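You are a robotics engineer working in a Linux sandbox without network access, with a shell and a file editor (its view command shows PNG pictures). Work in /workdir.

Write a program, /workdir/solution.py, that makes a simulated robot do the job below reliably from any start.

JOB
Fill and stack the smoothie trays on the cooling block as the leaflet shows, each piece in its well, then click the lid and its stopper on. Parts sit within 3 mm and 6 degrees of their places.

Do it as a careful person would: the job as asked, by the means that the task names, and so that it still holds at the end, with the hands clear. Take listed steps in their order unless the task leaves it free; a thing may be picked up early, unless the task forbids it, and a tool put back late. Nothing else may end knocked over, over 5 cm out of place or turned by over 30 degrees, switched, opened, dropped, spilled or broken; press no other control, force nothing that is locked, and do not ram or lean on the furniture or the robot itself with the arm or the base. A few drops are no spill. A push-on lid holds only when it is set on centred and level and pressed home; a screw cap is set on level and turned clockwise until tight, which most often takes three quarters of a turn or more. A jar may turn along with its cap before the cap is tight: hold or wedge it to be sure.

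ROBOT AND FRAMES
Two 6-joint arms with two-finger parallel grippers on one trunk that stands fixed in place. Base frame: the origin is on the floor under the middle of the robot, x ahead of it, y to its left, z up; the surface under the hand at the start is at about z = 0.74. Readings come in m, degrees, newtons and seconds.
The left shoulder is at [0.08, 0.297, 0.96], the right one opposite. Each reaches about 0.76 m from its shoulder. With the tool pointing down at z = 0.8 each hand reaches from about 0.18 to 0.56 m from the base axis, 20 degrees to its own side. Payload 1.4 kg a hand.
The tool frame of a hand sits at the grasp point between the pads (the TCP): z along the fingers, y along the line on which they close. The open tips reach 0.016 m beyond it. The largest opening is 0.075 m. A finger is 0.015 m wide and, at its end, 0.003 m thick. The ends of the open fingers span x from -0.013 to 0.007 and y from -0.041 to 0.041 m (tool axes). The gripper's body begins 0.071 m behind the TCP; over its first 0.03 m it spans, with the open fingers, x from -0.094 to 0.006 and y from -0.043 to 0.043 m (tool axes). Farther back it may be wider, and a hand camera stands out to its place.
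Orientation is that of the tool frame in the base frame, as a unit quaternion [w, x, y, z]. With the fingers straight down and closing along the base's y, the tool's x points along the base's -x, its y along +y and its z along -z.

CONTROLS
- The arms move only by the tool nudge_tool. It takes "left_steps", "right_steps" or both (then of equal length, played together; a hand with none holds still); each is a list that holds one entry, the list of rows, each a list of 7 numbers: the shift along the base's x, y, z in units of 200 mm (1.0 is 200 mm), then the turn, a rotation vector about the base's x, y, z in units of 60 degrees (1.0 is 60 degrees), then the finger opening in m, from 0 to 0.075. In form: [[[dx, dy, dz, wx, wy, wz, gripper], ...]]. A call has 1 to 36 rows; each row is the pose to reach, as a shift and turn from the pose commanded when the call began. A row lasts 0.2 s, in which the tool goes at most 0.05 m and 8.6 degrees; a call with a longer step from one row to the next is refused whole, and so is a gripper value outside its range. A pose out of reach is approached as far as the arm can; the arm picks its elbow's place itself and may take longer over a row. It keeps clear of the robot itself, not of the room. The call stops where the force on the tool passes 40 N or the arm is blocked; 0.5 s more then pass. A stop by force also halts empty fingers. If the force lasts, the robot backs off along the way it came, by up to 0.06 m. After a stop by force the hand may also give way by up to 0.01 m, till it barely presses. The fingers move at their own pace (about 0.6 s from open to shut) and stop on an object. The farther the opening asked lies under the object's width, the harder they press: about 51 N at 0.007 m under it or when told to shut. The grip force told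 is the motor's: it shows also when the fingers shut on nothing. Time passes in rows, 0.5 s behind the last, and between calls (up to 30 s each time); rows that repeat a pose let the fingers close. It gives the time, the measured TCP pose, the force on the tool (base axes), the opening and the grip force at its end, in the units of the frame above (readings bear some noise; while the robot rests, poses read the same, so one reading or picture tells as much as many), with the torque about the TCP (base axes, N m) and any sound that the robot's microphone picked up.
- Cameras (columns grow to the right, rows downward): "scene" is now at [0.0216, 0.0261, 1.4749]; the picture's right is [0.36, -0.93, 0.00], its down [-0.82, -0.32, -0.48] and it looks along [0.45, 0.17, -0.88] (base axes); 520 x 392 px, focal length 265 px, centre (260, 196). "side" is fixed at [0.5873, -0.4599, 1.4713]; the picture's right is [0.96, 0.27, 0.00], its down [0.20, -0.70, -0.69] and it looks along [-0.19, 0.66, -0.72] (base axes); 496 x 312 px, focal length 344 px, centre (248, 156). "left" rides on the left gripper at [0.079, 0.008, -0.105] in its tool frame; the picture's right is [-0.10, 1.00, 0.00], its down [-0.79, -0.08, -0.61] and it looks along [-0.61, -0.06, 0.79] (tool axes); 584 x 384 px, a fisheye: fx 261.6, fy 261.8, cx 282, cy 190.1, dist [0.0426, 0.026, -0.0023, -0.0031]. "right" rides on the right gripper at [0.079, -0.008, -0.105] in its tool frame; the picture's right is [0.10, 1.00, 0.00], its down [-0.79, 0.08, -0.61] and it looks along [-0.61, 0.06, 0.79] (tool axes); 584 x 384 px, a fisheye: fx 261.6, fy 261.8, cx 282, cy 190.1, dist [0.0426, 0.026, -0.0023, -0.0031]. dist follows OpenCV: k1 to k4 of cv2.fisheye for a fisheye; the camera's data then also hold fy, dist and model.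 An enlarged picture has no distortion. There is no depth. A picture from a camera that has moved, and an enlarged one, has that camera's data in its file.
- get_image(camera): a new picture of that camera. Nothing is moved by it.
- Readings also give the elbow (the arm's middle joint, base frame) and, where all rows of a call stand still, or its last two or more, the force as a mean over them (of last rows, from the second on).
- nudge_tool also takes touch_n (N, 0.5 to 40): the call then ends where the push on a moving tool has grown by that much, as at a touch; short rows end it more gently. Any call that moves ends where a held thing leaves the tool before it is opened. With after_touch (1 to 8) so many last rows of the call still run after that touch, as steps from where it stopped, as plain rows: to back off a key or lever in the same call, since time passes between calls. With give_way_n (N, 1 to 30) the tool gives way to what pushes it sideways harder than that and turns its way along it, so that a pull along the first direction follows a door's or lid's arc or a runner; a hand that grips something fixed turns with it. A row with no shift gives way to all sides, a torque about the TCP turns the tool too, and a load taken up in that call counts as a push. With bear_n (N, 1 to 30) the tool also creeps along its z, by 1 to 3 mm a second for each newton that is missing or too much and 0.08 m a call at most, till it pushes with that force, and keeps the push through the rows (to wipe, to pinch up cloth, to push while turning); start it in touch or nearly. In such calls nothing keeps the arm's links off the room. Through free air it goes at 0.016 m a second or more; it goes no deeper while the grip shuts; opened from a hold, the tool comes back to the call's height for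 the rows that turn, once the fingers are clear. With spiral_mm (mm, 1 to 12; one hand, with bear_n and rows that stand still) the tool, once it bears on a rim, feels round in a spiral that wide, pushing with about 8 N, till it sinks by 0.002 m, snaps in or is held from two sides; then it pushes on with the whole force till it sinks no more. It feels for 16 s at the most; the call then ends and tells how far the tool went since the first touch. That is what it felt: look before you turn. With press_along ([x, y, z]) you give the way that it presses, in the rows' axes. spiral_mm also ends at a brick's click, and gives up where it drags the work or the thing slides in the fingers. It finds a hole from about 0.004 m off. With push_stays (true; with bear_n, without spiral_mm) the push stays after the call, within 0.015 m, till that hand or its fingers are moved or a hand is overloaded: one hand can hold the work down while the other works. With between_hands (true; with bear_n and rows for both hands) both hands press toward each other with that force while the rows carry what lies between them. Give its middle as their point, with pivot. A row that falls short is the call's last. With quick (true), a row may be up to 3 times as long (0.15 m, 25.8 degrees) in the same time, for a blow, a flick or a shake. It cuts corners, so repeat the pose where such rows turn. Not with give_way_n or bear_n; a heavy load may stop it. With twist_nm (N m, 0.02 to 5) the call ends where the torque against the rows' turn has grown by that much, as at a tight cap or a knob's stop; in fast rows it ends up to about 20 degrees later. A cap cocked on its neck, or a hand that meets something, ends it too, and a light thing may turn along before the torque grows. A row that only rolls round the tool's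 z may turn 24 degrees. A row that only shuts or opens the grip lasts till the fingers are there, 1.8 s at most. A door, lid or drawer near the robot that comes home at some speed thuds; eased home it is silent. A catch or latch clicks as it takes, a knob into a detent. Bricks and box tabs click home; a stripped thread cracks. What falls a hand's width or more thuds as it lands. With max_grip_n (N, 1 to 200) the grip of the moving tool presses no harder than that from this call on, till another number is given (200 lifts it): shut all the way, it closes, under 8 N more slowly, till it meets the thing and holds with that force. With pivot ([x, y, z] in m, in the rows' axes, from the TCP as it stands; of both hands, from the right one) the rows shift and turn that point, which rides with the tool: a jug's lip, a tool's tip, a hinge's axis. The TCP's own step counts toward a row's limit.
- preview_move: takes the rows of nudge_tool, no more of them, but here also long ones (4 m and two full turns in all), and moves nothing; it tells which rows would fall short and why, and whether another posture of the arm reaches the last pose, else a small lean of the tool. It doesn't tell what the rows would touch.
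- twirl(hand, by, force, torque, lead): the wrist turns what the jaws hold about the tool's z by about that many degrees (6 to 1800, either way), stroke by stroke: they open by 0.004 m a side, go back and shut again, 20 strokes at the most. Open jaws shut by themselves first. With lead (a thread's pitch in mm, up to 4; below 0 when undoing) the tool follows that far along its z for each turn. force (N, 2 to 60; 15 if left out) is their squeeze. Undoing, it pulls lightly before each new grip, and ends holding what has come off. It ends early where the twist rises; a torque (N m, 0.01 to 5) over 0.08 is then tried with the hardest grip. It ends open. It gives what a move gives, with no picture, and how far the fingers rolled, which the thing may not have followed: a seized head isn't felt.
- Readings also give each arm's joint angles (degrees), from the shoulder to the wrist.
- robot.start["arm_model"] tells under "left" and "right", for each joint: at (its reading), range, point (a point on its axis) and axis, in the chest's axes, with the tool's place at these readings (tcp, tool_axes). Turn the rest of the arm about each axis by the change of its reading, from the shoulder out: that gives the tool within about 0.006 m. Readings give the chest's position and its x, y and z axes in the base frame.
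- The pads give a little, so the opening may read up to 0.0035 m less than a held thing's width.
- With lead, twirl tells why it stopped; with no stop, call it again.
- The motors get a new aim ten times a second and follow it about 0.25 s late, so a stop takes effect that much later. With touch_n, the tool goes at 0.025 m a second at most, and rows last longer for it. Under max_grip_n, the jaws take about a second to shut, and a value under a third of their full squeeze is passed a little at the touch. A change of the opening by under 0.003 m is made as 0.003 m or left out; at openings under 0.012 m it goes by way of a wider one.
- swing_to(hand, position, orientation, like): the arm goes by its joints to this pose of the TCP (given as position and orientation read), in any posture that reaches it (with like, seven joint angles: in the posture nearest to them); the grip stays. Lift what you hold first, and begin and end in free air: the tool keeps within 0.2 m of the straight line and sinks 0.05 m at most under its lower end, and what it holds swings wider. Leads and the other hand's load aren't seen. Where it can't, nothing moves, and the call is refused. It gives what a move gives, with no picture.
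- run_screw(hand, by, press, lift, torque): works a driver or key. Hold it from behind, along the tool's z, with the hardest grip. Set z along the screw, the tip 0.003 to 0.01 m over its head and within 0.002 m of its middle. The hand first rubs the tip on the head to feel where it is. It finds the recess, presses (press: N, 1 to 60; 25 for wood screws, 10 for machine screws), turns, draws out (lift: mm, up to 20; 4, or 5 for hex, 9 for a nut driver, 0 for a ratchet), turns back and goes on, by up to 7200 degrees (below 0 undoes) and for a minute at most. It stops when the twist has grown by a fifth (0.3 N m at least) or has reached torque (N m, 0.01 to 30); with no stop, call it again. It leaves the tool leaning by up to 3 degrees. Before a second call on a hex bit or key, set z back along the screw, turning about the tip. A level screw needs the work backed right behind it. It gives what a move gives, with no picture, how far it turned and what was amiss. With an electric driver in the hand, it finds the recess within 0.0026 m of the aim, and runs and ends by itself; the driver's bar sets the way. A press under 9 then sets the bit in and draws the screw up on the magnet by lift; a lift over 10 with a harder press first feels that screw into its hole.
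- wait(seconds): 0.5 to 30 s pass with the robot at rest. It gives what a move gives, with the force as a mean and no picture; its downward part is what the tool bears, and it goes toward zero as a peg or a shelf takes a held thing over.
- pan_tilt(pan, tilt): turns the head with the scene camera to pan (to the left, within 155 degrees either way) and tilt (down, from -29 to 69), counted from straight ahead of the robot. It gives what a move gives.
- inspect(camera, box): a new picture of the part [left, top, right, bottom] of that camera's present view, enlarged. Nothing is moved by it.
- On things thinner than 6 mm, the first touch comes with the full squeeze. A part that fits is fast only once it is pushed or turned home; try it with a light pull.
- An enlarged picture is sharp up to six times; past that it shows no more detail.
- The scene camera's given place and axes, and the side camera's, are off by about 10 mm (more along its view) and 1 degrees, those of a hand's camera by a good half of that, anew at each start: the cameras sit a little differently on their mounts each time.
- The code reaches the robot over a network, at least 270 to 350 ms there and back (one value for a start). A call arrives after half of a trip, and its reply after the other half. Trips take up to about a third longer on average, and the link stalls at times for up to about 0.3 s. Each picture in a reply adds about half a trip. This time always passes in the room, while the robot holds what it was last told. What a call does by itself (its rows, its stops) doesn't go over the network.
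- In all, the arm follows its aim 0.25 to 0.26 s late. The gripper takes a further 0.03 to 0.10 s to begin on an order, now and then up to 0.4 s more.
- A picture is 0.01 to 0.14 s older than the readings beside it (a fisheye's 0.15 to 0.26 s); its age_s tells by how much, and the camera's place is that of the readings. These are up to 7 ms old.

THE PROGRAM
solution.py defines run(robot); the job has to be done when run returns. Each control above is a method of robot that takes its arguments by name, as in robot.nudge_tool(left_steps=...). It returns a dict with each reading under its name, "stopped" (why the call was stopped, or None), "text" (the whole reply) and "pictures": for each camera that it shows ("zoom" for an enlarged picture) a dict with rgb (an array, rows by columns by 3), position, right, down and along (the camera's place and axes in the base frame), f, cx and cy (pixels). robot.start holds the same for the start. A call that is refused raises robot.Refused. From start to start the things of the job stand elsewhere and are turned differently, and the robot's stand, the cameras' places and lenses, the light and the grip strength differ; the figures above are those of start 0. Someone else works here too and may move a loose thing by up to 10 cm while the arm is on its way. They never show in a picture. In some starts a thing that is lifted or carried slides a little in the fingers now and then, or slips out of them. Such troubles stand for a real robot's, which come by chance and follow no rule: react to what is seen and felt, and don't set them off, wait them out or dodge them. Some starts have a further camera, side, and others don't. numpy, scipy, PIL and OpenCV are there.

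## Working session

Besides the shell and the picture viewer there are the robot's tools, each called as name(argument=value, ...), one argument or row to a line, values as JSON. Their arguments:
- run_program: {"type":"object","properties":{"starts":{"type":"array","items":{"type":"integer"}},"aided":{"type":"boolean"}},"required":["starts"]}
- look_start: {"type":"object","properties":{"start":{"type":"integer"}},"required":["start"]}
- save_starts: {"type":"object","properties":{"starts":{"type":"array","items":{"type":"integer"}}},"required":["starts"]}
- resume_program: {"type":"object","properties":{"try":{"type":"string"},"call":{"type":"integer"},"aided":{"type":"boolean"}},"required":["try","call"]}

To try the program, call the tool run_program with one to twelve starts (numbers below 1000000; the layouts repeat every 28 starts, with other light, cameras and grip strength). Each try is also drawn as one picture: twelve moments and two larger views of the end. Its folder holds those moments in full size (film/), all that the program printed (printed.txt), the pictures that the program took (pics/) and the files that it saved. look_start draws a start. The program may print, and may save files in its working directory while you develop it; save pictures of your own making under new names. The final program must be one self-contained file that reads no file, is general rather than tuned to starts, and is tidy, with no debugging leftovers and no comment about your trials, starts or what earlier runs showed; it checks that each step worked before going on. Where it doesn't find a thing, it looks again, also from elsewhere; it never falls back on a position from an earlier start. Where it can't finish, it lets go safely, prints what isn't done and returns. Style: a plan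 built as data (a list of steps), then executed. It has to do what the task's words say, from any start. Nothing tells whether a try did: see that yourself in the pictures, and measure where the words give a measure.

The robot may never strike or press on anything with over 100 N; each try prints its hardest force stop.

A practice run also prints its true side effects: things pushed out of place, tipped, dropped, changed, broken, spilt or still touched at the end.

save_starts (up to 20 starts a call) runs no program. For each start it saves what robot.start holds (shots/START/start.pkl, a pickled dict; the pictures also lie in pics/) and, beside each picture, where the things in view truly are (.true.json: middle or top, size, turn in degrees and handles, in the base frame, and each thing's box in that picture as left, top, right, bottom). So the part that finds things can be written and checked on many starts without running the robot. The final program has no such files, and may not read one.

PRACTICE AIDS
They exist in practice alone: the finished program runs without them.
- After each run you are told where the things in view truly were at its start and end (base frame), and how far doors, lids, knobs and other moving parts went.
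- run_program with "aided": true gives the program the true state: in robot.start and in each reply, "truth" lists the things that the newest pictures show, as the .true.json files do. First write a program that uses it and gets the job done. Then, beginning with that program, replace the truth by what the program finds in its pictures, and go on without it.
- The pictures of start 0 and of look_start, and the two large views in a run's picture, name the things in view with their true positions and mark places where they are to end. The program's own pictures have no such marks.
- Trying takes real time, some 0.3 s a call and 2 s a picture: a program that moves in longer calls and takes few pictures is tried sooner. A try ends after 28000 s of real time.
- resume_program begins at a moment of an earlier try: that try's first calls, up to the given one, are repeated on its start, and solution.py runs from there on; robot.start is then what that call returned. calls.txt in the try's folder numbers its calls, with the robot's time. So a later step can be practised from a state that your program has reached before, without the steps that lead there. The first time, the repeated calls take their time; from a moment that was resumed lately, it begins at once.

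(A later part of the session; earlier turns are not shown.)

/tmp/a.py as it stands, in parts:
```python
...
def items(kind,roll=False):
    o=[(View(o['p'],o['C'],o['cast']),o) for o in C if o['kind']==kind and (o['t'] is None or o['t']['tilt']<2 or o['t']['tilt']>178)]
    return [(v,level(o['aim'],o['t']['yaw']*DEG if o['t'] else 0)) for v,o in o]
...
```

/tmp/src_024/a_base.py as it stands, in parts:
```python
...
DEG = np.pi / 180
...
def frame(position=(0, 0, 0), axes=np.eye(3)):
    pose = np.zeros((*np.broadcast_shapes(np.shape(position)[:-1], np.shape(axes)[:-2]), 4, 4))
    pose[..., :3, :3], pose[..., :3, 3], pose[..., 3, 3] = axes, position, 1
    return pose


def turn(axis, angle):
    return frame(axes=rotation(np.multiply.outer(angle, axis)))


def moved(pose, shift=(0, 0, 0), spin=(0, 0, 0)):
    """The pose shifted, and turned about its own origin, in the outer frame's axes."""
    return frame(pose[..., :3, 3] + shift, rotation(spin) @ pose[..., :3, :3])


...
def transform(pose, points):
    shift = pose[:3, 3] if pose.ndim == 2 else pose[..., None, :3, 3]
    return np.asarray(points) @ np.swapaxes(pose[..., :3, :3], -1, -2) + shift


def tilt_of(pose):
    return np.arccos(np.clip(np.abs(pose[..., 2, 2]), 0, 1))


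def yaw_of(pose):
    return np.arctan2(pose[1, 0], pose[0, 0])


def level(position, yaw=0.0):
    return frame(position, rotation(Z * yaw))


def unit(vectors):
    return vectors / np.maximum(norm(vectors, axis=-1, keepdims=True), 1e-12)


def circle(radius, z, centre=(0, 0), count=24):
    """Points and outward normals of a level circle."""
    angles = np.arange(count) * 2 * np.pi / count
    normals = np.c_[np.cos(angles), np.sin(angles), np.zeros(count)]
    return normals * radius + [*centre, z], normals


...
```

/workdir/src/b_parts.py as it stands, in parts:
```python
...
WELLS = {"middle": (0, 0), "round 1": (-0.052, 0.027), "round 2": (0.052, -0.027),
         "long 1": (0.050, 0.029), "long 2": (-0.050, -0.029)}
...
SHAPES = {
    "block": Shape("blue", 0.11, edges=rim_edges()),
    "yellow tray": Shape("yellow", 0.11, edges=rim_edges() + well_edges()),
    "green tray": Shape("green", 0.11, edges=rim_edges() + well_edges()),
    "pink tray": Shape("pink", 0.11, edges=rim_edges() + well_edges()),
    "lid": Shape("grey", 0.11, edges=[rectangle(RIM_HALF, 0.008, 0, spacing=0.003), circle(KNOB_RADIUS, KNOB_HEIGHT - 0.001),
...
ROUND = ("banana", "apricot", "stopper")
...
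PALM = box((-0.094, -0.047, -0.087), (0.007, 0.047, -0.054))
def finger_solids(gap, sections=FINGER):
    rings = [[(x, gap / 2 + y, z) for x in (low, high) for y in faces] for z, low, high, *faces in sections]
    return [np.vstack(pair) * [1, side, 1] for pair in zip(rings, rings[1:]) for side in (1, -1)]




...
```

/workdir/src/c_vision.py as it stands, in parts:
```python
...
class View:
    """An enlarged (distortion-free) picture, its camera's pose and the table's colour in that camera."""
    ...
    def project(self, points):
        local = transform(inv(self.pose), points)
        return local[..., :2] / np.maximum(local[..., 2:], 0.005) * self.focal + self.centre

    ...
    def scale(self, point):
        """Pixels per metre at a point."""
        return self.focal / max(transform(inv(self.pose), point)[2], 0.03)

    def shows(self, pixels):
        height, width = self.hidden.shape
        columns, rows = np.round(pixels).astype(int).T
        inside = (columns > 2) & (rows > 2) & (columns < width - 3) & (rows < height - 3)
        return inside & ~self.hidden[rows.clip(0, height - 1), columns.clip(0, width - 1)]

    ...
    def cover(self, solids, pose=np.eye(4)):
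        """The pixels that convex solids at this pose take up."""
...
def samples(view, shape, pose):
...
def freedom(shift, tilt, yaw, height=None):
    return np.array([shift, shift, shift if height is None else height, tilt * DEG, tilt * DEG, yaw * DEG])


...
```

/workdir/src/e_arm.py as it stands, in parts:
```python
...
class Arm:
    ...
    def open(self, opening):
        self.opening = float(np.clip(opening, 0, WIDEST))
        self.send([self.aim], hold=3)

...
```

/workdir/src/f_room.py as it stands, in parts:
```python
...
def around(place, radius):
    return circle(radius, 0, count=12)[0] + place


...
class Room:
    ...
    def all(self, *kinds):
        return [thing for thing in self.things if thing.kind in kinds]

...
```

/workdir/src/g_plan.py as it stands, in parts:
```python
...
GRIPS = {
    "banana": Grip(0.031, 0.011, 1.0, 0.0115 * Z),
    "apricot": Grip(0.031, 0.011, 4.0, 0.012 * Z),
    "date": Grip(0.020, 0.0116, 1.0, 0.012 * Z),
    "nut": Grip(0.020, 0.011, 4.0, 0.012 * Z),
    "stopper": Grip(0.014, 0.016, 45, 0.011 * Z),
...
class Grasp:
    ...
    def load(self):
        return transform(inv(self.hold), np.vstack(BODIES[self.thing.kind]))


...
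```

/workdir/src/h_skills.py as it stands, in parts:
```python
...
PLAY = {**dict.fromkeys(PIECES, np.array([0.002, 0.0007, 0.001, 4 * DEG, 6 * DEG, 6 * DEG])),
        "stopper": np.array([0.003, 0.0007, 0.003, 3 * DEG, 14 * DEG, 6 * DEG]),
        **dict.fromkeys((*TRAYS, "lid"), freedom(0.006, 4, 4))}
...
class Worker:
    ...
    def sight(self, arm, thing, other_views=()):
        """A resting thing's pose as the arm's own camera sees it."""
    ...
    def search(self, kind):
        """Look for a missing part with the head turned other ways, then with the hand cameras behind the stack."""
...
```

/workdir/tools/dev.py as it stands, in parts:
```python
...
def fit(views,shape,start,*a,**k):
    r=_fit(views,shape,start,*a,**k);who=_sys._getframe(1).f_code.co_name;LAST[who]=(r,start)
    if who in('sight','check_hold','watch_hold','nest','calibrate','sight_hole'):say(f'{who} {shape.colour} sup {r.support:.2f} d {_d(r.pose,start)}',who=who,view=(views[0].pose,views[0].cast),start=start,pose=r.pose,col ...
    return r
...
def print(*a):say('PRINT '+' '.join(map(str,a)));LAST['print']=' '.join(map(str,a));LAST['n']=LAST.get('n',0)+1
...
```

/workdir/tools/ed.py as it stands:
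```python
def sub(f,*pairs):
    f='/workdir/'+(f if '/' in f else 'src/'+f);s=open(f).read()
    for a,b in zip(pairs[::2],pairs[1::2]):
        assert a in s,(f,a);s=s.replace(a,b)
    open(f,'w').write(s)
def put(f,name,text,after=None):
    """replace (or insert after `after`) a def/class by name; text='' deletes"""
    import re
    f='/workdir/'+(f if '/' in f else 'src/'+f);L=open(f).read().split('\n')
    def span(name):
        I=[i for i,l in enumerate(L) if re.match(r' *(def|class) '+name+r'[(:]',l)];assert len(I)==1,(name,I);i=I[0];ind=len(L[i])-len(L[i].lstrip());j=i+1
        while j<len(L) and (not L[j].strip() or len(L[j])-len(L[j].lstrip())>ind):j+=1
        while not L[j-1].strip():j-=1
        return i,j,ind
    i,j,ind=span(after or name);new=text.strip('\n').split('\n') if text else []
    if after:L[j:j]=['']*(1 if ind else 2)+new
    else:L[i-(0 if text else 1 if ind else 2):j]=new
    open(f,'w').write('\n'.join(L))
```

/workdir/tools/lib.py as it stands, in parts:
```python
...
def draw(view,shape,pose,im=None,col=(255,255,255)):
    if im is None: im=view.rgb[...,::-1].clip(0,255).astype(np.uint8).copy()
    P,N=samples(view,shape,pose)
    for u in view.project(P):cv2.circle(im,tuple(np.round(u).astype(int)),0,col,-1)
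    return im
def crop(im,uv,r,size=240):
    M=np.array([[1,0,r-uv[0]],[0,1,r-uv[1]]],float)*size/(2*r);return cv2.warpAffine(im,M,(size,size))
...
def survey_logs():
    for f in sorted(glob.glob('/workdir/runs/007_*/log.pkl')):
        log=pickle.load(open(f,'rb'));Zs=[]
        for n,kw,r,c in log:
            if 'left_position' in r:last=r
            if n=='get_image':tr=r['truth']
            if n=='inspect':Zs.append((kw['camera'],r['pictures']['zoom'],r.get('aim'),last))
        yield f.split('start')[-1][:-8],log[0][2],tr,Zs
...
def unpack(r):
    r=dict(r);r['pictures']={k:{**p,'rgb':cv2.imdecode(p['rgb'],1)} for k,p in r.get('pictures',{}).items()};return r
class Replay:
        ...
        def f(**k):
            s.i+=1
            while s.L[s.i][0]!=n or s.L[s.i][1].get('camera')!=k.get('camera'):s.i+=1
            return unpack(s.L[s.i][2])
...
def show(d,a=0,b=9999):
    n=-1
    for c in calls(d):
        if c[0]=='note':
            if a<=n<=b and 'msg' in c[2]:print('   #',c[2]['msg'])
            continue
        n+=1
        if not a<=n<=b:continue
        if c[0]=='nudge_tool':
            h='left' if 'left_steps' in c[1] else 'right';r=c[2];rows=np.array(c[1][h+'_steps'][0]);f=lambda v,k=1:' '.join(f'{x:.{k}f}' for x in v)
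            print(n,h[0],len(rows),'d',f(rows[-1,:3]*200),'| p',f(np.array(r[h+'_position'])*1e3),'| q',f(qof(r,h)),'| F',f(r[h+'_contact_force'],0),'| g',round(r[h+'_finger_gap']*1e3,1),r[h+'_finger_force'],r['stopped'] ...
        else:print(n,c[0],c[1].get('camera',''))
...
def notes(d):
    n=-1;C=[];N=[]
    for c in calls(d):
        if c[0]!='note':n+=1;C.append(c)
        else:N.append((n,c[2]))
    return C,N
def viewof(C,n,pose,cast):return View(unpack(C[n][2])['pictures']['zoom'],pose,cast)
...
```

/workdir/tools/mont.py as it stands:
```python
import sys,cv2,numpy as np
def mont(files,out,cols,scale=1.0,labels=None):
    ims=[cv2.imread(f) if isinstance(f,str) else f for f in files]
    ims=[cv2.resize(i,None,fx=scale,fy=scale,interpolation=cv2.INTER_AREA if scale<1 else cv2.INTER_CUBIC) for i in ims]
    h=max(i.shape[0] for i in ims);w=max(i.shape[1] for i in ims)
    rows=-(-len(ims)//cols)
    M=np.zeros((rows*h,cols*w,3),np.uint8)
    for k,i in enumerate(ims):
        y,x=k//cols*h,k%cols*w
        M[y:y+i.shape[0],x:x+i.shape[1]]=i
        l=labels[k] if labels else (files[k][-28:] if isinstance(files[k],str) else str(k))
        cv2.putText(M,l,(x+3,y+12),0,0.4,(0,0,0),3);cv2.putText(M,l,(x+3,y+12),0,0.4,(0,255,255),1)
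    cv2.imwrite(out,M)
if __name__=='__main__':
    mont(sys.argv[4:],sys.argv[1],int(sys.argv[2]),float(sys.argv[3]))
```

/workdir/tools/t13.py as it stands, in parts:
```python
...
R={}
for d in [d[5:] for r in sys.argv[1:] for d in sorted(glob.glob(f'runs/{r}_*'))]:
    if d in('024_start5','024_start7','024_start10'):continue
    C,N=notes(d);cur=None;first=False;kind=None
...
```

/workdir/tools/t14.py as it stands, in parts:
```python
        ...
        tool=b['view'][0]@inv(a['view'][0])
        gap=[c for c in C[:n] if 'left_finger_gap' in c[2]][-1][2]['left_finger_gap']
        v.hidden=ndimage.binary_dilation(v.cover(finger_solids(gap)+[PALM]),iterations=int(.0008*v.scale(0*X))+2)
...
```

```bash
cd /workdir && tools/r <<'E'
from lib import *
import re
def trace(d,a,b):
    C,N=notes(d)
    for n,k in N:
        m=k.get('msg','')
        if not a<=n<=b:continue
        if re.search('approach|lowered h 2.5|PRINT|shut',m):print(n,m[:110])
        if k.get('who')=='sits' and not k['ok']:
            T=[t for c in C[n-3:n+1] for t in c[2].get('truth') or []];P=[t for t in T if norm(np.subtract(t['centre'],k['seat'][:3,3]))<.02 and k['kind'] in t['name']];Q=[t for t in T if 'tray' in t['name'] and abs(t['centre'][2]-k['seat'][2,3])<.008 and norm(np.subtract(t['centre'],k['seat'][:3,3]))<.1];t=''
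            if P and Q:F=level(Q[0]['centre'],Q[0]['yaw']*DEG);t=min((P[0]['centre']-transform(F,[*w,0]) for w in WELLS.values()),key=norm)*1e3,P[0]['tilt']
            print(n,m,'TRUE',t)
trace('028_start5',525,700);print();trace('028_start10',690,1110)
E
tools/r tools/t13.py 028
```

```text
526 shut gap 19.2 force 3.7
539 lowered h 2.5 miss 0.7 off [0.6 -0.4 2.8 -0.3 -0.0 0.5]
547 sits date False sup 0.44 d [-1.4 -0.2 -0.0 -0.0 0.0 6.0] TRUE (array([-0.49, -0.87, -3.  ]), 0)
550 approach left date at [553.1 320.3 844.9] yaw -176 tilt 17.3 cost 5.1 w 0.02 lean 28 direct True
553 shut gap 17.4 force 3.1
567 lowered h 2.5 miss 1.5 off [1.3 -0.3 3.6 0.0 -0.8 0.2]
575 sits date False sup 0.65 d [3.2 3.3 0.1 0.0 -0.1 1.0] TRUE (array([ 2.51,  4.13, -3.  ]), 0)
578 approach left date at [559.8 325.2 841.4] yaw -179 tilt 6.4 cost 4.8 w 0.02 lean 25 direct True
586 shut gap 18.5 force 5.7
596 lowered h 2.5 miss 0.8 off [0.3 -0.4 3.5 0.1 0.1 -0.1]
605 sits date False sup 0.47 d [-2.7 -0.1 -0.0 -0.0 0.0 7.4] TRUE (array([-1.96, -0.73, -3.  ]), 0)
608 approach left date at [553.4 321.1 842.3] yaw -172 tilt 8.9 cost 5.0 w 0.04 lean 12 direct True
615 shut gap 15.5 force 5.1
617 PRINT date in the pink tray (long 1): the fingers did not close on the date
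628 approach left date at [541.9 314.8 844.7] yaw -171 tilt 19.9 cost 4.2 w 0.02 lean 21 direct True
633 shut gap 18.1 force 5.4
643 lowered h 2.5 miss 0.2 off [-0.1 -0.0 2.4 -0.2 0.4 0.2]
651 sits date False sup 0.49 d [-0.9 -0.2 -0.0 -0.0 0.1 7.0] TRUE (array([ 0.04, -1.73, -3.  ]), 0)
658 approach left date at [557.5 318.8 843.9] yaw -176 tilt 8.6 cost 7.4 w 0.04 lean 18 direct True
665 shut gap 39.2 force 4.4
680 lowered h 2.5 miss 1.2 off [1.1 0.5 2.2 0.0 0.2 -0.1]
692 approach left date at [540.2 -63.4 758.1] yaw 116 tilt 0.1 cost 6.5 w 0.02 lean 38 direct True
696 shut gap 18.5 force 5.9

698 approach left date at [356.2 -89.9 758.2] yaw -150 tilt 0.1 cost 1.9 w 0.02 lean 8 direct True
708 shut gap 19.1 force 3.4
719 lowered h 2.5 miss 0.7 off [-0.3 -0.1 3.4 -0.2 -0.1 1.0]
728 sits date False sup 0.55 d [-1.6 -0.2 0.0 0.1 -0.0 4.7] TRUE (array([-1.76,  0.39, -3.  ]), 0)
731 approach left date at [490.5 207.2 842.8] yaw 178 tilt 15.6 cost 4.0 w 0.02 lean 18 direct True
740 shut gap 19.3 force 0.7
755 lowered h 2.5 miss 0.7 off [0.1 0.5 1.7 0.0 -0.5 0.3]
764 sits date False sup 0.72 d [-1.8 4.2 0.0 0.0 -0.1 0.6] TRUE (array([-1.76,  3.39, -3.  ]), 0)
767 approach left date at [489.3 209.7 842.1] yaw 173 tilt 0.2 cost 3.8 w 0.02 lean 8 direct True
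775 shut gap 19.1 force 4.1
791 lowered h 2.5 miss 1.9 off [-1.6 0.3 0.8 0.2 -0.3 0.0]
799 sits date False sup 0.62 d [-3.1 0.4 -0.0 0.0 0.0 3.0] TRUE (array([-2.76,  0.39, -3.  ]), 0)
802 approach left date at [487.9 203.6 844.6] yaw 176 tilt 5.3 cost 3.9 w 0.04 lean 2 direct True
809 shut gap 39.5 force 2.0
825 lowered h 2.5 miss 1.1 off [0.7 -0.4 1.6 -0.8 -1.8 -0.3]
833 sits date False sup 0.52 d [-0.2 0.4 -0.0 -0.0 0.1 -7.8] TRUE (array([-0.76, -0.61, -3.  ]), 0)
837 approach left date at [489.9 204.4 843.5] yaw 173 tilt 64.7 cost 8.6 w 0.04 lean 5 direct False
844 shut gap 48.3 force 4.1
846 PRINT date in the pink tray (long 1): the fingers did not close on the date
854 approach right date at [570.5 -247.6 752.0] yaw -0 tilt 65.7 cost 10.1 w 0.04 lean 21 direct False
861 shut gap 39.9 force 1.1
879 approach left date at [355.9 -88.0 758.3] yaw 122 tilt 0.2 cost 1.4 w 0.02 lean 15 direct True
886 shut gap 18.7 force 5.5
898 lowered h 2.5 miss 0.8 off [0.7 0.3 2.0 1.3 1.2 0.2]
906 sits date False sup 0.72 d [-2.5 2.1 -0.0 0.0 -0.0 0.5] TRUE 
909 approach left date at [382.9 159.8 841.9] yaw 174 tilt 0.0 cost 1.0 w 0.02 lean 0 direct True
917 shut gap 28.3 force 3.8
919 PRINT date in the pink tray (long 2): the fingers did not close on the date
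926 sits date False sup 0.74 d [-2.6 1.9 -0.0 0.0 0.0 0.6] TRUE 
929 approach left date at [382.8 161.1 842.5] yaw 174 tilt 0.1 cost 2.4 w 0.02 lean 8 direct True
938 shut gap 28.1 force 4.4
940 PRINT date in the pink tray (long 2): the fingers did not close on the date
947 sits date False sup 0.72 d [-2.6 1.7 0.0 0.0 -0.0 1.0] TRUE 
950 approach left date at [382.8 162.0 842.7] yaw 175 tilt 0.1 cost 3.7 w 0.04 lean 0 direct True
958 shut gap 38.9 force 3.4
972 lowered h 2.5 miss 1.9 off [1.8 -0.5 3.1 -0.6 -1.2 -0.3]
980 sits date False sup 0.86 d [1.9 2.3 0.0 0.0 -0.0 -3.5] TRUE 
983 approach left date at [387.2 161.5 842.9] yaw 170 tilt 0.1 cost 3.0 w 0.04 lean 0 direct True
988 shut gap 39.3 force 1.9
1002 lowered h 2.5 miss 0.9 off [-0.3 0.5 1.4 -0.6 -1.1 0.1]
1012 approach left banana at [372.3 -21.0 760.1] yaw -161 tilt 0.2 cost 0.7 w 0.031 lean 7 direct True
1020 shut gap 29.0 force 4.4
1034 lowered h 2.5 miss 0.9 off [0.7 -0.1 1.7 -0.2 -0.5 0.2]
1045 approach left apricot at [281.0 -36.2 758.4] yaw 177 tilt 0.0 cost 0.7 w 0.031 lean 0 direct True
1052 shut gap 29.8 force 4.6
1068 lowered h 2.5 miss 2.0 off [-1.4 -0.6 0.6 0.8 3.1 0.9]
1077 sits apricot False sup 0.62 d [-3.1 0.8 -0.0 -0.0 0.0 0.6] TRUE (array([-2.11, -0.29, -3.  ]), 0)
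1080 approach left apricot at [389.3 217.5 842.2] yaw -139 tilt 0.0 cost 0.9 w 0.031 lean 0 direct True
1088 shut gap 38.9 force 5.6
1090 PRINT apricot in the pink tray (round 1): the fingers did not close on the apricot
1096 sits apricot False sup 0.62 d [-3.0 0.9 0.0 0.0 -0.0 3.1] TRUE (array([-2.11,  0.71, -3.  ]), 0)
1099 approach left apricot at [388.3 217.0 841.8] yaw -147 tilt 0.0 cost 1.8 w 0.031 lean 0 direct True
1103 shut gap 29.6 force 5.7
hold: toward cam, x, z | head: toward, across | truth: toward, across
('028_start10', 0) 25 [-0.1 -0.1 -0.   0.8 -0.1  0.3 -0.1] [0.5 1.2 0.5 1.3 1.  1.  1.1]
('028_start26', 0) 16 [0.1 0.4 0.1 0.4 0.2 0.1 0.4] [0.4 0.8 0.3 1.5 0.9 1.8 1.1]
('028_start5', 0) 21 [-0.3 -0.5  0.   0.4 -0.1  0.5 -0.2] [0.4 1.  0.4 1.3 1.3 1.2 1.4]
('028_start7', 0) 5 [ 0.3  0.2 -0.2  0.3  0.8  0.6  1.2] [0.6 0.9 0.5 0.5 1.1 0.3 1. ]
('apricot', np.float64(0.031)) 10 [-0.3 -0.5 -0.   1.1  0.1  1.   0. ] [0.3 0.7 0.2 0.7 1.1 0.8 1.3]
('banana', np.float64(0.031)) 21 [ 0.1 -0.1 -0.2 -0.3  0.4 -0.1  0.4] [0.5 1.  0.5 0.8 0.7 0.7 0.8]
('date', np.float64(0.02)) 22 [-0.1  0.2  0.3  1.3 -0.1  1.2 -0.2] [0.4 1.2 0.3 1.2 1.4 1.  1.9]
('date', np.float64(0.04)) 5 [ 0.   0.1  0.1  0.8  0.4 -0.2  0.9] [0.6 0.7 0.5 1.4 0.6 0.5 0.4]
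('nut', np.float64(0.02)) 6 [ 0.   0.  -0.   0.3 -0.6  0.8 -0.3] [0.5 1.3 0.2 1.  0.9 1.  1. ]
('nut', np.float64(0.04)) 3 [-0.6 -1.1  0.  -1.3 -0.6 -1.8 -0.5] [0.5 0.5 0.4 1.8 0.5 2.5 0.8]
```

```bash
cd /workdir && tools/r <<'E'
from lib import *
ims=[];lab=[]
for d,sel in (('028_start5',(547,605,550,565,566,563,564)),('028_start10',(833,837,751,752,753))):
    C,N=notes(d)
    for n,k in N:
        if 'state' in k:st=k['state']
        if n not in sel:continue
        w=k.get('who')
        if w=='sits' and not k['ok']:v=viewof(C,n,st['room']['head']@st['room']['misalignment'],st['cast'])
        elif w=='resting':v=viewof(C,n,*k['views'][0][:2])
        elif w=='check_hold':v=viewof(C,n,*k['view'])
        else:continue
        raw=(255*(v.rgb[...,::-1]/255)**.7).astype(np.uint8)
        im=draw(v,SHAPES['date'],k['pose'],raw.copy(),col=(0,255,0));p=k['pose'][:3,3];ims.append(crop(im,v.project(p),.03*v.scale(p),300));lab.append(f"{n} {w} {k['sup']:.2f}")
mont(ims,'v/a.png',4,1,lab)
E
```

```text
(no output)
```

View /workdir/v/a.png

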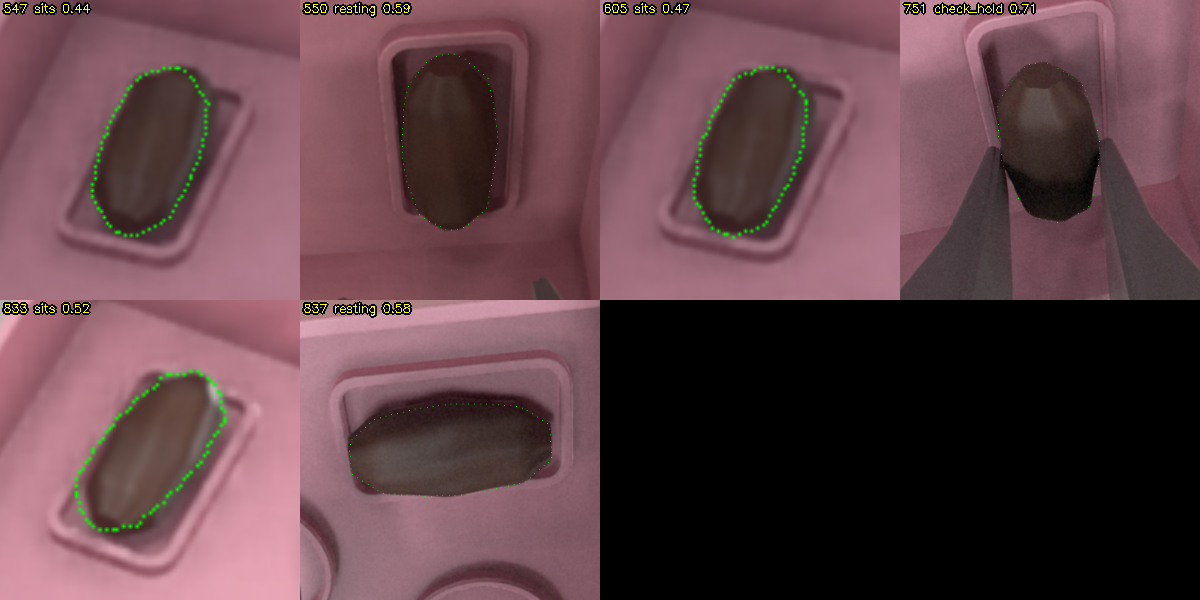

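```bash
cd /workdir && cat > tools/t15.py <<'E'
"""collect (picture, true pose) samples of pieces over/in trays -> /tmp/intray.pkl"""
from lib import *
S=[]
def true_rel(T,kind,near,z):
    P=[t for t in T if norm(np.subtract(t['centre'],near))<.025 and kind in t['name'] and abs(t['centre'][2]-near[2])<.012]
    Q=[t for t in T if 'tray' in t['name'] and abs(t['centre'][2]+.018-z)<.008 and norm(np.subtract(t['centre'],near)[:2])<.1]
    if P and Q:
        F=level(np.add(Q[0]['centre'],.018*Z),Q[0]['yaw']*DEG)
        return inv(F)@level(P[0]['centre'],P[0]['yaw']*DEG),F,Q[0]['name'].split()[0],P[0]['tilt']
for d in [d[5:] for r in sys.argv[1:] for d in sorted(glob.glob(f'runs/{r}_*'))]:
    if d in('024_start5','024_start7','024_start10'):continue
    C,N=notes(d);kind=None;seen=set()
    for n,k in N:
        m=k.get('msg','');w=k.get('who')
        if 'state' in k:st=k['state']
        if m.startswith('approach'):kind=m.split()[2]
        if w=='sight':sight=k;sn=n
        if w=='check_hold':hold=k;hn=n
        if m.startswith('lowered h 2.5'):
            tool=sight['view'][0]@inv(hold['view'][0]);est=tool@hold['pose'];r=true_rel(C[hn][2].get('truth') or [],kind,est[:3,3],sight['pose'][2,3])
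            if r:
                tray=sight['pose']@turn(Z,np.pi*(sight['pose'][:3,0]@r[1][:3,0]<0));gap=[c for c in C[:hn] if 'left_finger_gap' in c[2]][-1][2][st['held'][0]+'_finger_gap']
                S.append(dict(who='hold',d=d,n=hn,kind=kind,tray=r[2],pic=C[hn][2],view=hold['view'],start=hold['start'],pose=hold['pose'],true=inv(tool)@tray@r[0],traypose=inv(tool)@tray,gap=gap,sup=hold['sup'],w=st['held'][5]))
        if w=='sits':
            top=[t for t in st['things'] if t[0]==st['room']['stacked'][-1] or 'tray' in t[0] and abs(t[1][2,3]-k['seat'][2,3]-.02)<.006][-1][1];top=[t[1] for t in st['things'] if 'tray' in t[0] and abs(t[1][2,3]-k['seat'][2,3]-.02)<.006][0]
            i=max(i for i in range(n+1) if C[i][0]=='inspect');r=true_rel(C[i][2].get('truth') or [],k['kind'],k['seat'][:3,3],top[2,3])
            if r:
                tray=top@turn(Z,np.pi*(top[:3,0]@r[1][:3,0]<0));key=(r[2],*(r[0][:2,3]*400).round(),C[i][2]['pictures']['zoom']['f']>1500)
                v=viewof(C,i,st['room']['head']@st['room']['misalignment'],st['cast'])
                if key not in seen and v.shows(v.project(around(k['seat'][:3,3],.024))).all():seen.add(key);S.append(dict(who='sits',d=d,n=i,kind=k['kind'],tray=r[2],pic=C[i][2],view=(v.pose,v.cast),start=k['seat'],pose=k['pose'],true=tray@r[0],traypose=tray,sup=k['sup'],tilt=r[3]))
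pickle.dump(S,open('/tmp/intray.pkl','wb'));print(len(S))
E
tools/r tools/t15.py 024 028
cat > tools/t16.py <<'E'
from lib import *
S=pickle.load(open('/tmp/intray.pkl','rb'))
def vw(s):
    v=View(unpack(s['pic'])['pictures']['zoom'],*s['view'])
    if 'gap' in s:v.hidden=ndimage.binary_dilation(v.cover(finger_solids(s['gap'])+[PALM]),iterations=int(.0008*v.scale(0*X))+2)
    return v
def err(s,p):
    T=inv(s['traypose']);a,b=T@p,T@s['true'];to=unit((transform(T,s['view'][0][:3,3])-b[:3,3])*[1,1,0]);e=(a-b)[:3,3]*1e3
    return [e@to,e@np.cross(Z,to),e[2],(((yaw_of(a)-yaw_of(b))/DEG+90)%180-90)*(s['kind'] not in ROUND)]
def refit(s,v=None):
    v=v or vw(s)
    return fit([v],SHAPES[s['kind']],s['start'],*((PLAY[s['kind']],.006) if 'gap' in s else (freedom(0.004, 0.3, 10, 0.0003), 0.005)))
def table(f=refit,sel=lambda s:True):
    R={}
    for s in S:
        if sel(s) and s.get('tilt',0)%180==0:r=f(s);s['e']=err(s,r.pose);s['fit']=r;R.setdefault((s['who'],s['kind'],s['tray']),[]).append([*s['e'],r.support])
    for k,v in sorted(R.items()):print(f'{" ".join(k):22}',len(v),np.mean(v,0).round(2),np.std(v,0)[:4].round(1),np.abs(v).max(0)[:4].round(1),np.min(v,0)[4].round(2))
if __name__=='__main__':table()
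E
tools/r tools/t16.py
```

```text
240
hold apricot green     2 [-1.6   0.24 -1.71  0.    0.61] [0.2 0.2 0.9 0. ] [1.8 0.5 2.6 0. ] 0.52
hold apricot pink      13 [-0.49  0.21 -0.07  0.    0.55] [1.6 0.4 1.3 0. ] [4.3 0.9 2.8 0. ] 0.44
hold banana green      15 [-0.52 -0.04 -1.03  0.    0.64] [0.8 0.5 2.6 0. ] [ 2.4  1.1 10.1  0. ] 0.34
hold banana pink       7 [-0.37  0.12 -0.35  0.    0.7 ] [0.8 0.3 1.2 0. ] [1.5 0.6 3.1 0. ] 0.64
hold banana yellow     31 [-0.28  0.3   0.11  0.    0.74] [0.6 0.5 0.6 0. ] [1.4 1.2 1.5 0. ] 0.66
hold date pink         14 [-0.96 -0.03 -0.38  0.32  0.62] [1.4 0.4 1.5 1.3] [2.9 0.8 2.8 2.8] 0.42
hold date yellow       10 [-0.15  0.05 -0.06  0.13  0.74] [1.3 0.4 1.3 0.7] [2.9 0.7 2.9 1.3] 0.63
hold nut green         17 [-0.14 -0.01  0.25  0.46  0.74] [0.9 0.5 0.6 0.7] [2.3 1.1 1.2 2.4] 0.46
sits apricot green     2 [-0.49 -0.11 -0.    0.    0.73] [0.2 0.1 0.  0. ] [0.7 0.2 0.  0. ] 0.67
sits apricot pink      14 [-0.3  -0.34 -0.01  0.    0.62] [0.7 0.7 0.  0. ] [2.2 1.4 0.  0. ] 0.4
sits banana green      14 [-0.41 -0.18 -0.02  0.    0.75] [0.5 0.5 0.  0. ] [1.1 1.1 0.  0. ] 0.69
sits banana pink       9 [-0.21 -0.03 -0.04  0.    0.65] [0.5 0.4 0.  0. ] [1.  0.5 0.1 0. ] 0.61
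sits banana yellow     30 [-0.2   0.15 -0.04  0.    0.65] [0.4 0.4 0.  0. ] [1.4 0.9 0.1 0. ] 0.55
sits date pink         18 [-0.19 -0.08 -0.06  1.24  0.62] [0.5 0.8 0.  2.2] [1.3 1.3 0.1 5.8] 0.44
sits date yellow       14 [-0.5  -0.03 -0.01  0.78  0.71] [0.5 0.4 0.  1.8] [1.4 0.7 0.1 3.8] 0.61
sits nut green         25 [-0.72 -0.12  0.    0.65  0.68] [0.7 0.6 0.  1. ] [2.3 1.5 0.1 2.9] 0.47
```

```bash
cd /workdir && tools/r <<'E'
from ed import *
sub('tools/t15.py',"kind=m.split()[2]\n","kind=m.split()[2];first=None\n        if w=='settle':off=np.array(m.split('[')[1][:-1].split(),float)/MD\n        if w=='check_hold' and first is None:first=(k,off,C[n][2])\n","w=st['held'][5]))","w=st['held'][5],first=first[0]['pose'],planned=first[0]['start'],firstpic=first[2],grasp=st['held'][3],thing=st['held'][2],off=first[1]))")
E
tools/r tools/t15.py 024 028; tools/r <<'E'
from t16 import *
R={}
for s in S:
    if s['who']!='hold':continue
    eye=s['view'][0][:3,3];p=s['pose'][:3,3];ray=unit(p-eye);up=s['grasp'][2,:3];gp=GRIPS[s['kind']].point
    tool=moved(s['grasp']@frame(gp),s['off'][:3],s['off'][3:])@frame(-gp);act=inv(tool)@s['thing']
    dep=lambda q:((q-eye)@up/(ray@up))
    v=vw(s);f=fit([v],SHAPES[s['kind']],s['pose'],np.r_[.01,.003,.01,PLAY['date'][3:]],.003)
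    t=(s['true'][:3,3]-eye)@ray
    e=np.array([dep(s['planned'][:3,3]),dep(act[:3,3]),norm(s['first'][:3,3]-eye),norm(p-eye),norm(f.pose[:3,3]-eye)])-t
    slid=norm(np.cross(s['first'][:3,3]-p,ray))
    if slid<.0007:R.setdefault(s['kind']+' '+s['tray'],[]).append(e*1e3);R.setdefault(s['d'],[]).append(e*1e3);R.setdefault('all',[]).append(e*1e3)
    else:print('slid',s['d'],s['n'],s['kind'],round(slid*1e3,1),dif(s['pose'],s['first']),e*1e3)
print('depth error: planned actual first last sizeonly')
for k,v in sorted(R.items()):print(f'{k:14}',len(v),np.mean(v,0).round(1),np.std(v,0).round(1))
E
```

```text
240
slid 024_start21 1079 banana 2.2 [ 1.47  1.63  0.63 -5.82 -4.27  7.88] [1.07 1.74 3.98 3.55 7.88]
slid 024_start23 801 banana 1.1 [-1.88 -0.45  0.9   1.93 -7.28  0.36] [1.27 1.13 1.61 3.43 4.28]
slid 028_start5 326 nut 1.5 [-1.64  0.07 -0.3   1.43  7.7   0.18] [ 4.13  3.94  0.81  1.43 -1.24]
depth error: planned actual first last sizeonly
024_start18    4 [ 0.3  0.3 -0.2 -0.3 -0.4] [1.3 0.8 1.2 1.  1.5]
024_start2     13 [0.4 0.5 0.5 0.5 2.5] [2.8 1.8 1.8 1.6 3.3]
024_start21    8 [ 0.   0.7  0.1 -0.   1.2] [1.5 1.4 1.1 1.3 2.6]
024_start23    12 [1.3 1.3 0.5 0.5 1.6] [1.3 1.3 1.1 1.  2.7]
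024_start24    4 [0.4 1.4 0.3 0.3 1.1] [1.1 0.9 0.3 0.1 1.3]
024_start26    15 [-0.9 -0.4 -0.3 -0.1  1. ] [2.2 1.6 1.8 1.7 2.4]
028_start10    17 [0.9 0.4 0.7 0.8 1.9] [1.8 1.4 1.3 1.4 2.4]
028_start26    13 [0.4 0.7 0.6 0.5 1.2] [0.8 0.9 0.8 0.9 2.1]
028_start5     16 [0.5 0.6 0.3 0.4 1.8] [2.7 2.2 1.6 1.6 2.1]
028_start7     4 [1.2 0.8 0.7 0.2 1.1] [1.  0.6 0.5 0.9 2.4]
all            106 [0.4 0.5 0.3 0.3 1.5] [2.1 1.6 1.4 1.4 2.5]
apricot green  2 [2.1 1.5 1.8 2.4 3.1] [0.3 0.3 0.2 0.5 1.1]
apricot pink   13 [-0.6 -0.6 -0.3  0.3  2. ] [2.7 2.  2.  2.  2.6]
banana green   14 [1.  1.2 1.  0.7 2.8] [1.7 1.1 1.  1.  3.2]
banana pink    6 [0.6 0.4 0.4 0.1 1.5] [1.4 1.3 1.  0.8 2.5]
banana yellow  31 [0.8 1.  0.5 0.1 0.3] [1.3 1.  0.8 0.8 1.4]
date pink      14 [0.6 0.9 0.5 1.  3.2] [2.9 2.3 2.  2.  2.4]
date yellow    10 [-0.6 -0.  -0.3  0.3  2.5] [2.6 1.6 1.7 1.7 2.8]
nut green      16 [ 0.1 -0.1 -0.1 -0.2  0.1] [1.2 1.  0.8 0.9 1.5]
```

```bash
cd /workdir && tools/r <<'E'
from t16 import *
ims=[];lab=[]
for kind,tray,idx in (('apricot','green',[0,1]),('apricot','pink',[3]),('date','yellow',[0,5]),('nut','green',[2])):
  for i in idx:
    s=[s for s in S if s['who']=='hold' and s['kind']==kind and s['tray']==tray][i];v=vw(s);f=refit(s,v);p=f.pose[:3,3]
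    raw=(255*(v.rgb[...,::-1]/255)**.6).astype(np.uint8);u=v.project(p);r=.023*v.scale(p);im=crop(raw,u,r,420)
    for q in v.project(samples(v,SHAPES[kind],f.pose)[0]):cv2.circle(im,tuple(np.round((q-u+r)*210/r).astype(int)),1,(255,255,0),-1)
    ims.append(im);lab.append(f"{s['d']} {f.support:.2f}")
mont(ims,'v/a.png',3,1,lab)
print({t['name']:t['size'] for s in S[::10] for t in s['pic']['truth']})
print({(s['d'],t['name'],*t['size']) for s in S for t in s['pic']['truth'] if 'apri' in t['name']})
E
```

```text
{'cooling block': [0.18, 0.125, 0.03], 'yellow freezer tray': [0.18, 0.125, 0.036], 'banana round': [0.031, 0.031, 0.02], 'large date': [0.04, 0.02, 0.016], 'green freezer tray': [0.18, 0.125, 0.036], 'dried apricot': [0.031, 0.031, 0.016], 'brazil nut': [0.04, 0.02, 0.016], 'pink freezer tray': [0.18, 0.125, 0.036]}
{('028_start7', 'dried apricot', 0.031, 0.031, 0.016), ('028_start5', 'dried apricot', 0.031, 0.031, 0.016), ('024_start2', 'dried apricot', 0.031, 0.031, 0.016), ('028_start26', 'dried apricot', 0.031, 0.031, 0.016), ('028_start10', 'dried apricot', 0.031, 0.031, 0.016), ('024_start26', 'dried apricot', 0.031, 0.031, 0.016), ('024_start24', 'dried apricot', 0.031, 0.031, 0.016), ('024_start21', 'dried apricot', 0.031, 0.031, 0.016), ('024_start18', 'dried apricot', 0.031, 0.031, 0.016), ('024_start23', 'dried apricot', 0.031, 0.031, 0.016)}
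```

View /workdir/v/a.png

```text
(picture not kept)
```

```bash
cd /workdir; tools/r <<'E'
from t16 import *
R={}
for s in S:
    if s['who']!='hold':continue
    eye=s['view'][0][:3,3];p=s['pose'][:3,3];ray=unit(p-eye);up=s['grasp'][2,:3];gp=GRIPS[s['kind']].point
    tool=moved(s['grasp']@frame(gp),s['off'][:3],s['off'][3:])@frame(-gp);act=inv(tool)@s['thing']
    dep=lambda q:((q-eye)@up/(ray@up))
    t=(s['true'][:3,3]-eye)@ray
    e=(np.array([dep(act[:3,3]),(act[:3,3]-eye)@ray,norm(s['first'][:3,3]-eye),norm(p-eye)])-t)*1e3
    key=('flat' if tilt_of(s['thing'])<1*DEG else 'lean')+(' stack' if s['thing'][2,3]>.77 else '')
    R.setdefault(key,[]).append(e)
    if key=='flat':R.setdefault('flat '+s['kind'],[]).append(e);R.setdefault(s['d'],[]).append(e)
    if key!='flat' or abs(e[1])>2.5:print(s['d'],s['n'],s['kind'],key,round(tilt_of(s['thing'])/DEG),(s['thing'][:3,3]*1e3).round(1),e.round(1),round(s['sup'],2))
print('depth error: actual-height actual-ray first last')
for k,v in sorted(R.items()):print(f'{k:14}',len(v),np.mean(v,0).round(1),np.std(v,0).round(1))
E
cat tools/t11.py tools/t12.py
```

```text
024_start18 141 date flat 0 [437.7 -49.3 757.1] [-0.2 -3.1 -1.7 -1.5] 0.78
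024_start18 205 banana lean 3 [384.8 -49.  758.4] [ 1.   0.1  0.  -0. ] 0.71
024_start18 236 banana lean 3 [ 383.3 -104.   758.9] [-0.8 -2.1 -0.9 -1. ] 0.72
024_start2 468 date flat 0 [ 324.6 -135.3  747.7] [-4.3 -2.5 -4.4 -3.7] 0.64
024_start2 499 date flat stack 0 [451.6 229.2 779.8] [1.3 0.9 1.9 2.6] 0.62
024_start2 926 banana flat 0 [430.7 -76.9 759.8] [2.4 3.  2.4 2.4] 0.59
024_start2 955 banana lean 2 [ 432.9 -133.4  761.3] [ 1.  -0.6  0.4  0.3] 0.74
024_start2 1177 apricot lean 9 [322.2  -0.3 753.8] [-2.8 -1.2 -2.1 -0.9] 0.69
024_start21 1016 banana lean 15 [364.6  -0.9 762.4] [2.4 1.6 1.7 2.5] 0.41
024_start21 1079 banana flat 0 [ 347.7 -201.3  760.2] [1.7 4.  4.  3.5] 0.34
024_start23 208 banana lean 31 [354.   77.6 755. ] [3.2 0.4 0.9 0.8] 0.78
024_start23 238 banana lean 23 [281.3  59.5 752.5] [2.3 1.3 1.9 1.8] 0.8
024_start23 801 banana lean 28 [ 282.9 -185.5  755.1] [1.1 1.7 1.6 3.4] 0.8
024_start23 828 banana flat stack 0 [463.7 186.3 843.5] [1.9 1.3 1.3 0.7] 0.67
024_start23 882 apricot lean 8 [277.5 -17.6 752.2] [-1.4 -1.  -1.4 -0.5] 0.49
024_start24 490 banana lean 26 [ 269.1 -173.4  753.7] [2.2 1.2 0.5 0.2] 0.7
024_start26 409 banana lean stack 9 [506.9 186.8 784.8] [-0.7 -0.1 -0.4  0.5] 0.71
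024_start26 550 nut lean 5 [364.6  -2.  759.1] [-0.6 -0.8 -0.8 -1. ] 0.82
024_start26 1199 apricot lean stack 14 [501.9 189.  845.9] [-6.1 -4.6 -6.  -5.1] 0.56
024_start26 1229 apricot flat stack 0 [508.7 193.8 841.8] [-0.5  2.  -0.2 -0.3] 0.44
028_start10 412 nut flat stack 0 [493.3 204.6 811.6] [-1.1 -0.   0.4  0.2] 0.81
028_start10 751 date lean stack 16 [490.5 207.2 842.8] [0.3 1.2 2.  2.8] 0.71
028_start10 786 date flat stack 0 [489.3 209.7 842.1] [1.6 0.  1.4 2. ] 0.7
028_start10 820 date lean stack 5 [487.9 203.6 844.6] [-2.8 -3.1 -3.3 -2.7] 0.57
028_start10 1113 apricot flat stack 0 [388.3 217.  841.8] [ 0.2 -0.4  0.   0.5] 0.52
028_start26 490 nut lean 23 [401.2 296.3 750.3] [-1.1 -1.  -1.7 -1.6] 0.77
028_start5 361 nut flat stack 0 [460.  260.  811.1] [-0.7 -0.1 -0.4 -0.2] 0.86
028_start5 562 date lean stack 17 [553.1 320.3 844.9] [-4.4 -3.8 -4.5 -3.9] 0.54
028_start5 595 date lean stack 6 [559.8 325.2 841.4] [4.7 1.4 3.  3.1] 0.7
028_start5 642 date lean stack 20 [541.9 314.8 844.7] [ 0.5 -0.2 -0.1  0.2] 0.64
028_start5 675 date lean stack 9 [557.5 318.8 843.9] [-1.3 -0.6 -0.   0.7] 0.66
028_start5 737 banana lean 23 [ 327.9 -116.2  757.2] [-2.1 -2.7 -1.6 -1.4] 0.75
depth error: actual-height actual-ray first last
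024_start18    2 [ 0.5 -1.2 -0.  -0.2] [0.7 1.9 1.7 1.3]
024_start2     10 [0.7 0.7 0.6 0.4] [1.8 1.5 1.8 1.6]
024_start21    8 [0.6 0.6 0.3 0.1] [1.3 1.5 1.6 1.6]
024_start23    8 [1.2 0.  0.4 0.3] [1.  1.1 1.  1. ]
024_start24    3 [1.1 0.1 0.2 0.3] [0.9 0.7 0.3 0.1]
024_start26    11 [0.2 0.5 0.2 0.4] [0.4 0.9 1.1 1.2]
028_start10    12 [0.7 0.4 0.9 0.9] [1.2 1.2 0.9 1.1]
028_start26    12 [0.9 1.1 0.8 0.6] [0.7 0.7 0.6 0.6]
028_start5     11 [1.5 0.5 0.8 0.8] [1.4 0.6 0.7 1.1]
028_start7     4 [0.8 0.5 0.7 0.2] [0.6 0.7 0.5 0.9]
flat           81 [0.8 0.5 0.6 0.5] [1.2 1.2 1.1 1.2]
flat apricot   10 [0.6 0.3 0.9 1.5] [0.8 0.6 0.9 1.1]
flat banana    42 [1.  0.9 0.8 0.3] [0.9 1.  1.  1. ]
flat date      16 [0.8 0.2 0.3 0.7] [1.8 1.4 1.6 1.5]
flat nut       13 [ 0.5 -0.1  0.1  0.1] [1.4 1.2 0.8 0.9]
flat stack     7 [0.4 0.5 0.6 0.8] [1.1 0.8 0.8 1. ]
lean           13 [ 0.3 -0.2 -0.1  0.2] [1.9 1.4 1.3 1.5]
lean stack     8 [-1.2 -1.2 -1.2 -0.6] [3.1 2.1 2.9 2.8]
from lib import *
import pickle,time,os
def collect(runs):
    S=[]
    for d in [d[5:] for r in runs for d in sorted(glob.glob(f'runs/{r}_*'))]:
        if d in('024_start5','024_start7'):continue
        C,N=notes(d)
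        for n,k in N:
            if k.get('who')=='resting' and 'views' in k:
                T=[t for t in C[n][2].get('truth') or [] if k['kind'] in t['name'] and norm(np.subtract(t['centre'],k['pose'][:3,3]))<.02]
                S.append(dict(d=d,n=n,kind=k['kind'],start=k['start'],floors=k['floors'],truth=T and T[0],views=[(C[m][2]['pictures']['zoom'],p,c) for p,c,m in k['views']],pose=k['pose'],sup=k['sup']))
    return S
def views(s):return [View({**z,'rgb':cv2.imdecode(z['rgb'],1)},p,c) for z,p,c in s['views']]
def err(s,P):
    t=s['truth'];return np.round([norm((P[:3,3]-t['centre'])[:2])*1e3,(P[2,3]-t['centre'][2])*1e3,tilt_of(P)/DEG-min(t['tilt'],180-t['tilt'])],0)
if __name__=='__main__':
    S=collect(sys.argv[1:]);pickle.dump(S,open('/tmp/rest.pkl','wb'))
    for kind in SMALL:
        A=[s for s in S if s['kind']==kind];print(kind,len(A),np.percentile([s['sup'] for s in A],[0,10,50,90]).round(2) if A else '')
    for s in S:
        if s['truth'] and (abs(err(s,s['pose'])[2])>6):print(s['d'],s['n'],s['kind'],s['truth']['tilt'],round(s['sup'],2),err(s,s['pose']))
from t11 import *
S=pickle.load(open('/tmp/rest.pkl','rb'));t0=time.time()
for s in S:
    if not(s['sup']<.62 or len(s['floors'])>1 or tilt_of(s['pose'])>3*DEG or s['kind']=='stopper'):continue
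    V=views(s);th=Thing(s['kind'],level(s['start'][:3,3],yaw_of(s['start'])));p=spotted(V[0],th)
    if p is None:print('none',s['d'],s['n']);continue
    th.pose[:3,3]=p;f=resting_pose(V,th,s['floors'])
    if s['truth'] and (abs(err(s,s['pose'])[2])>6 or abs(err(s,f.pose)[2])>6 or f.support<.5):print(s['d'],s['n'],s['kind'],s['truth']['tilt'],round(s['sup'],2),err(s,s['pose']),'->',round(f.support,2),err(s,f.pose),np.round(s['floors'],3))
    elif s['kind']=='stopper':print('stopper',s['sup'],f.support,dif(f.pose,s['pose']).round(1))
print(time.time()-t0)
```

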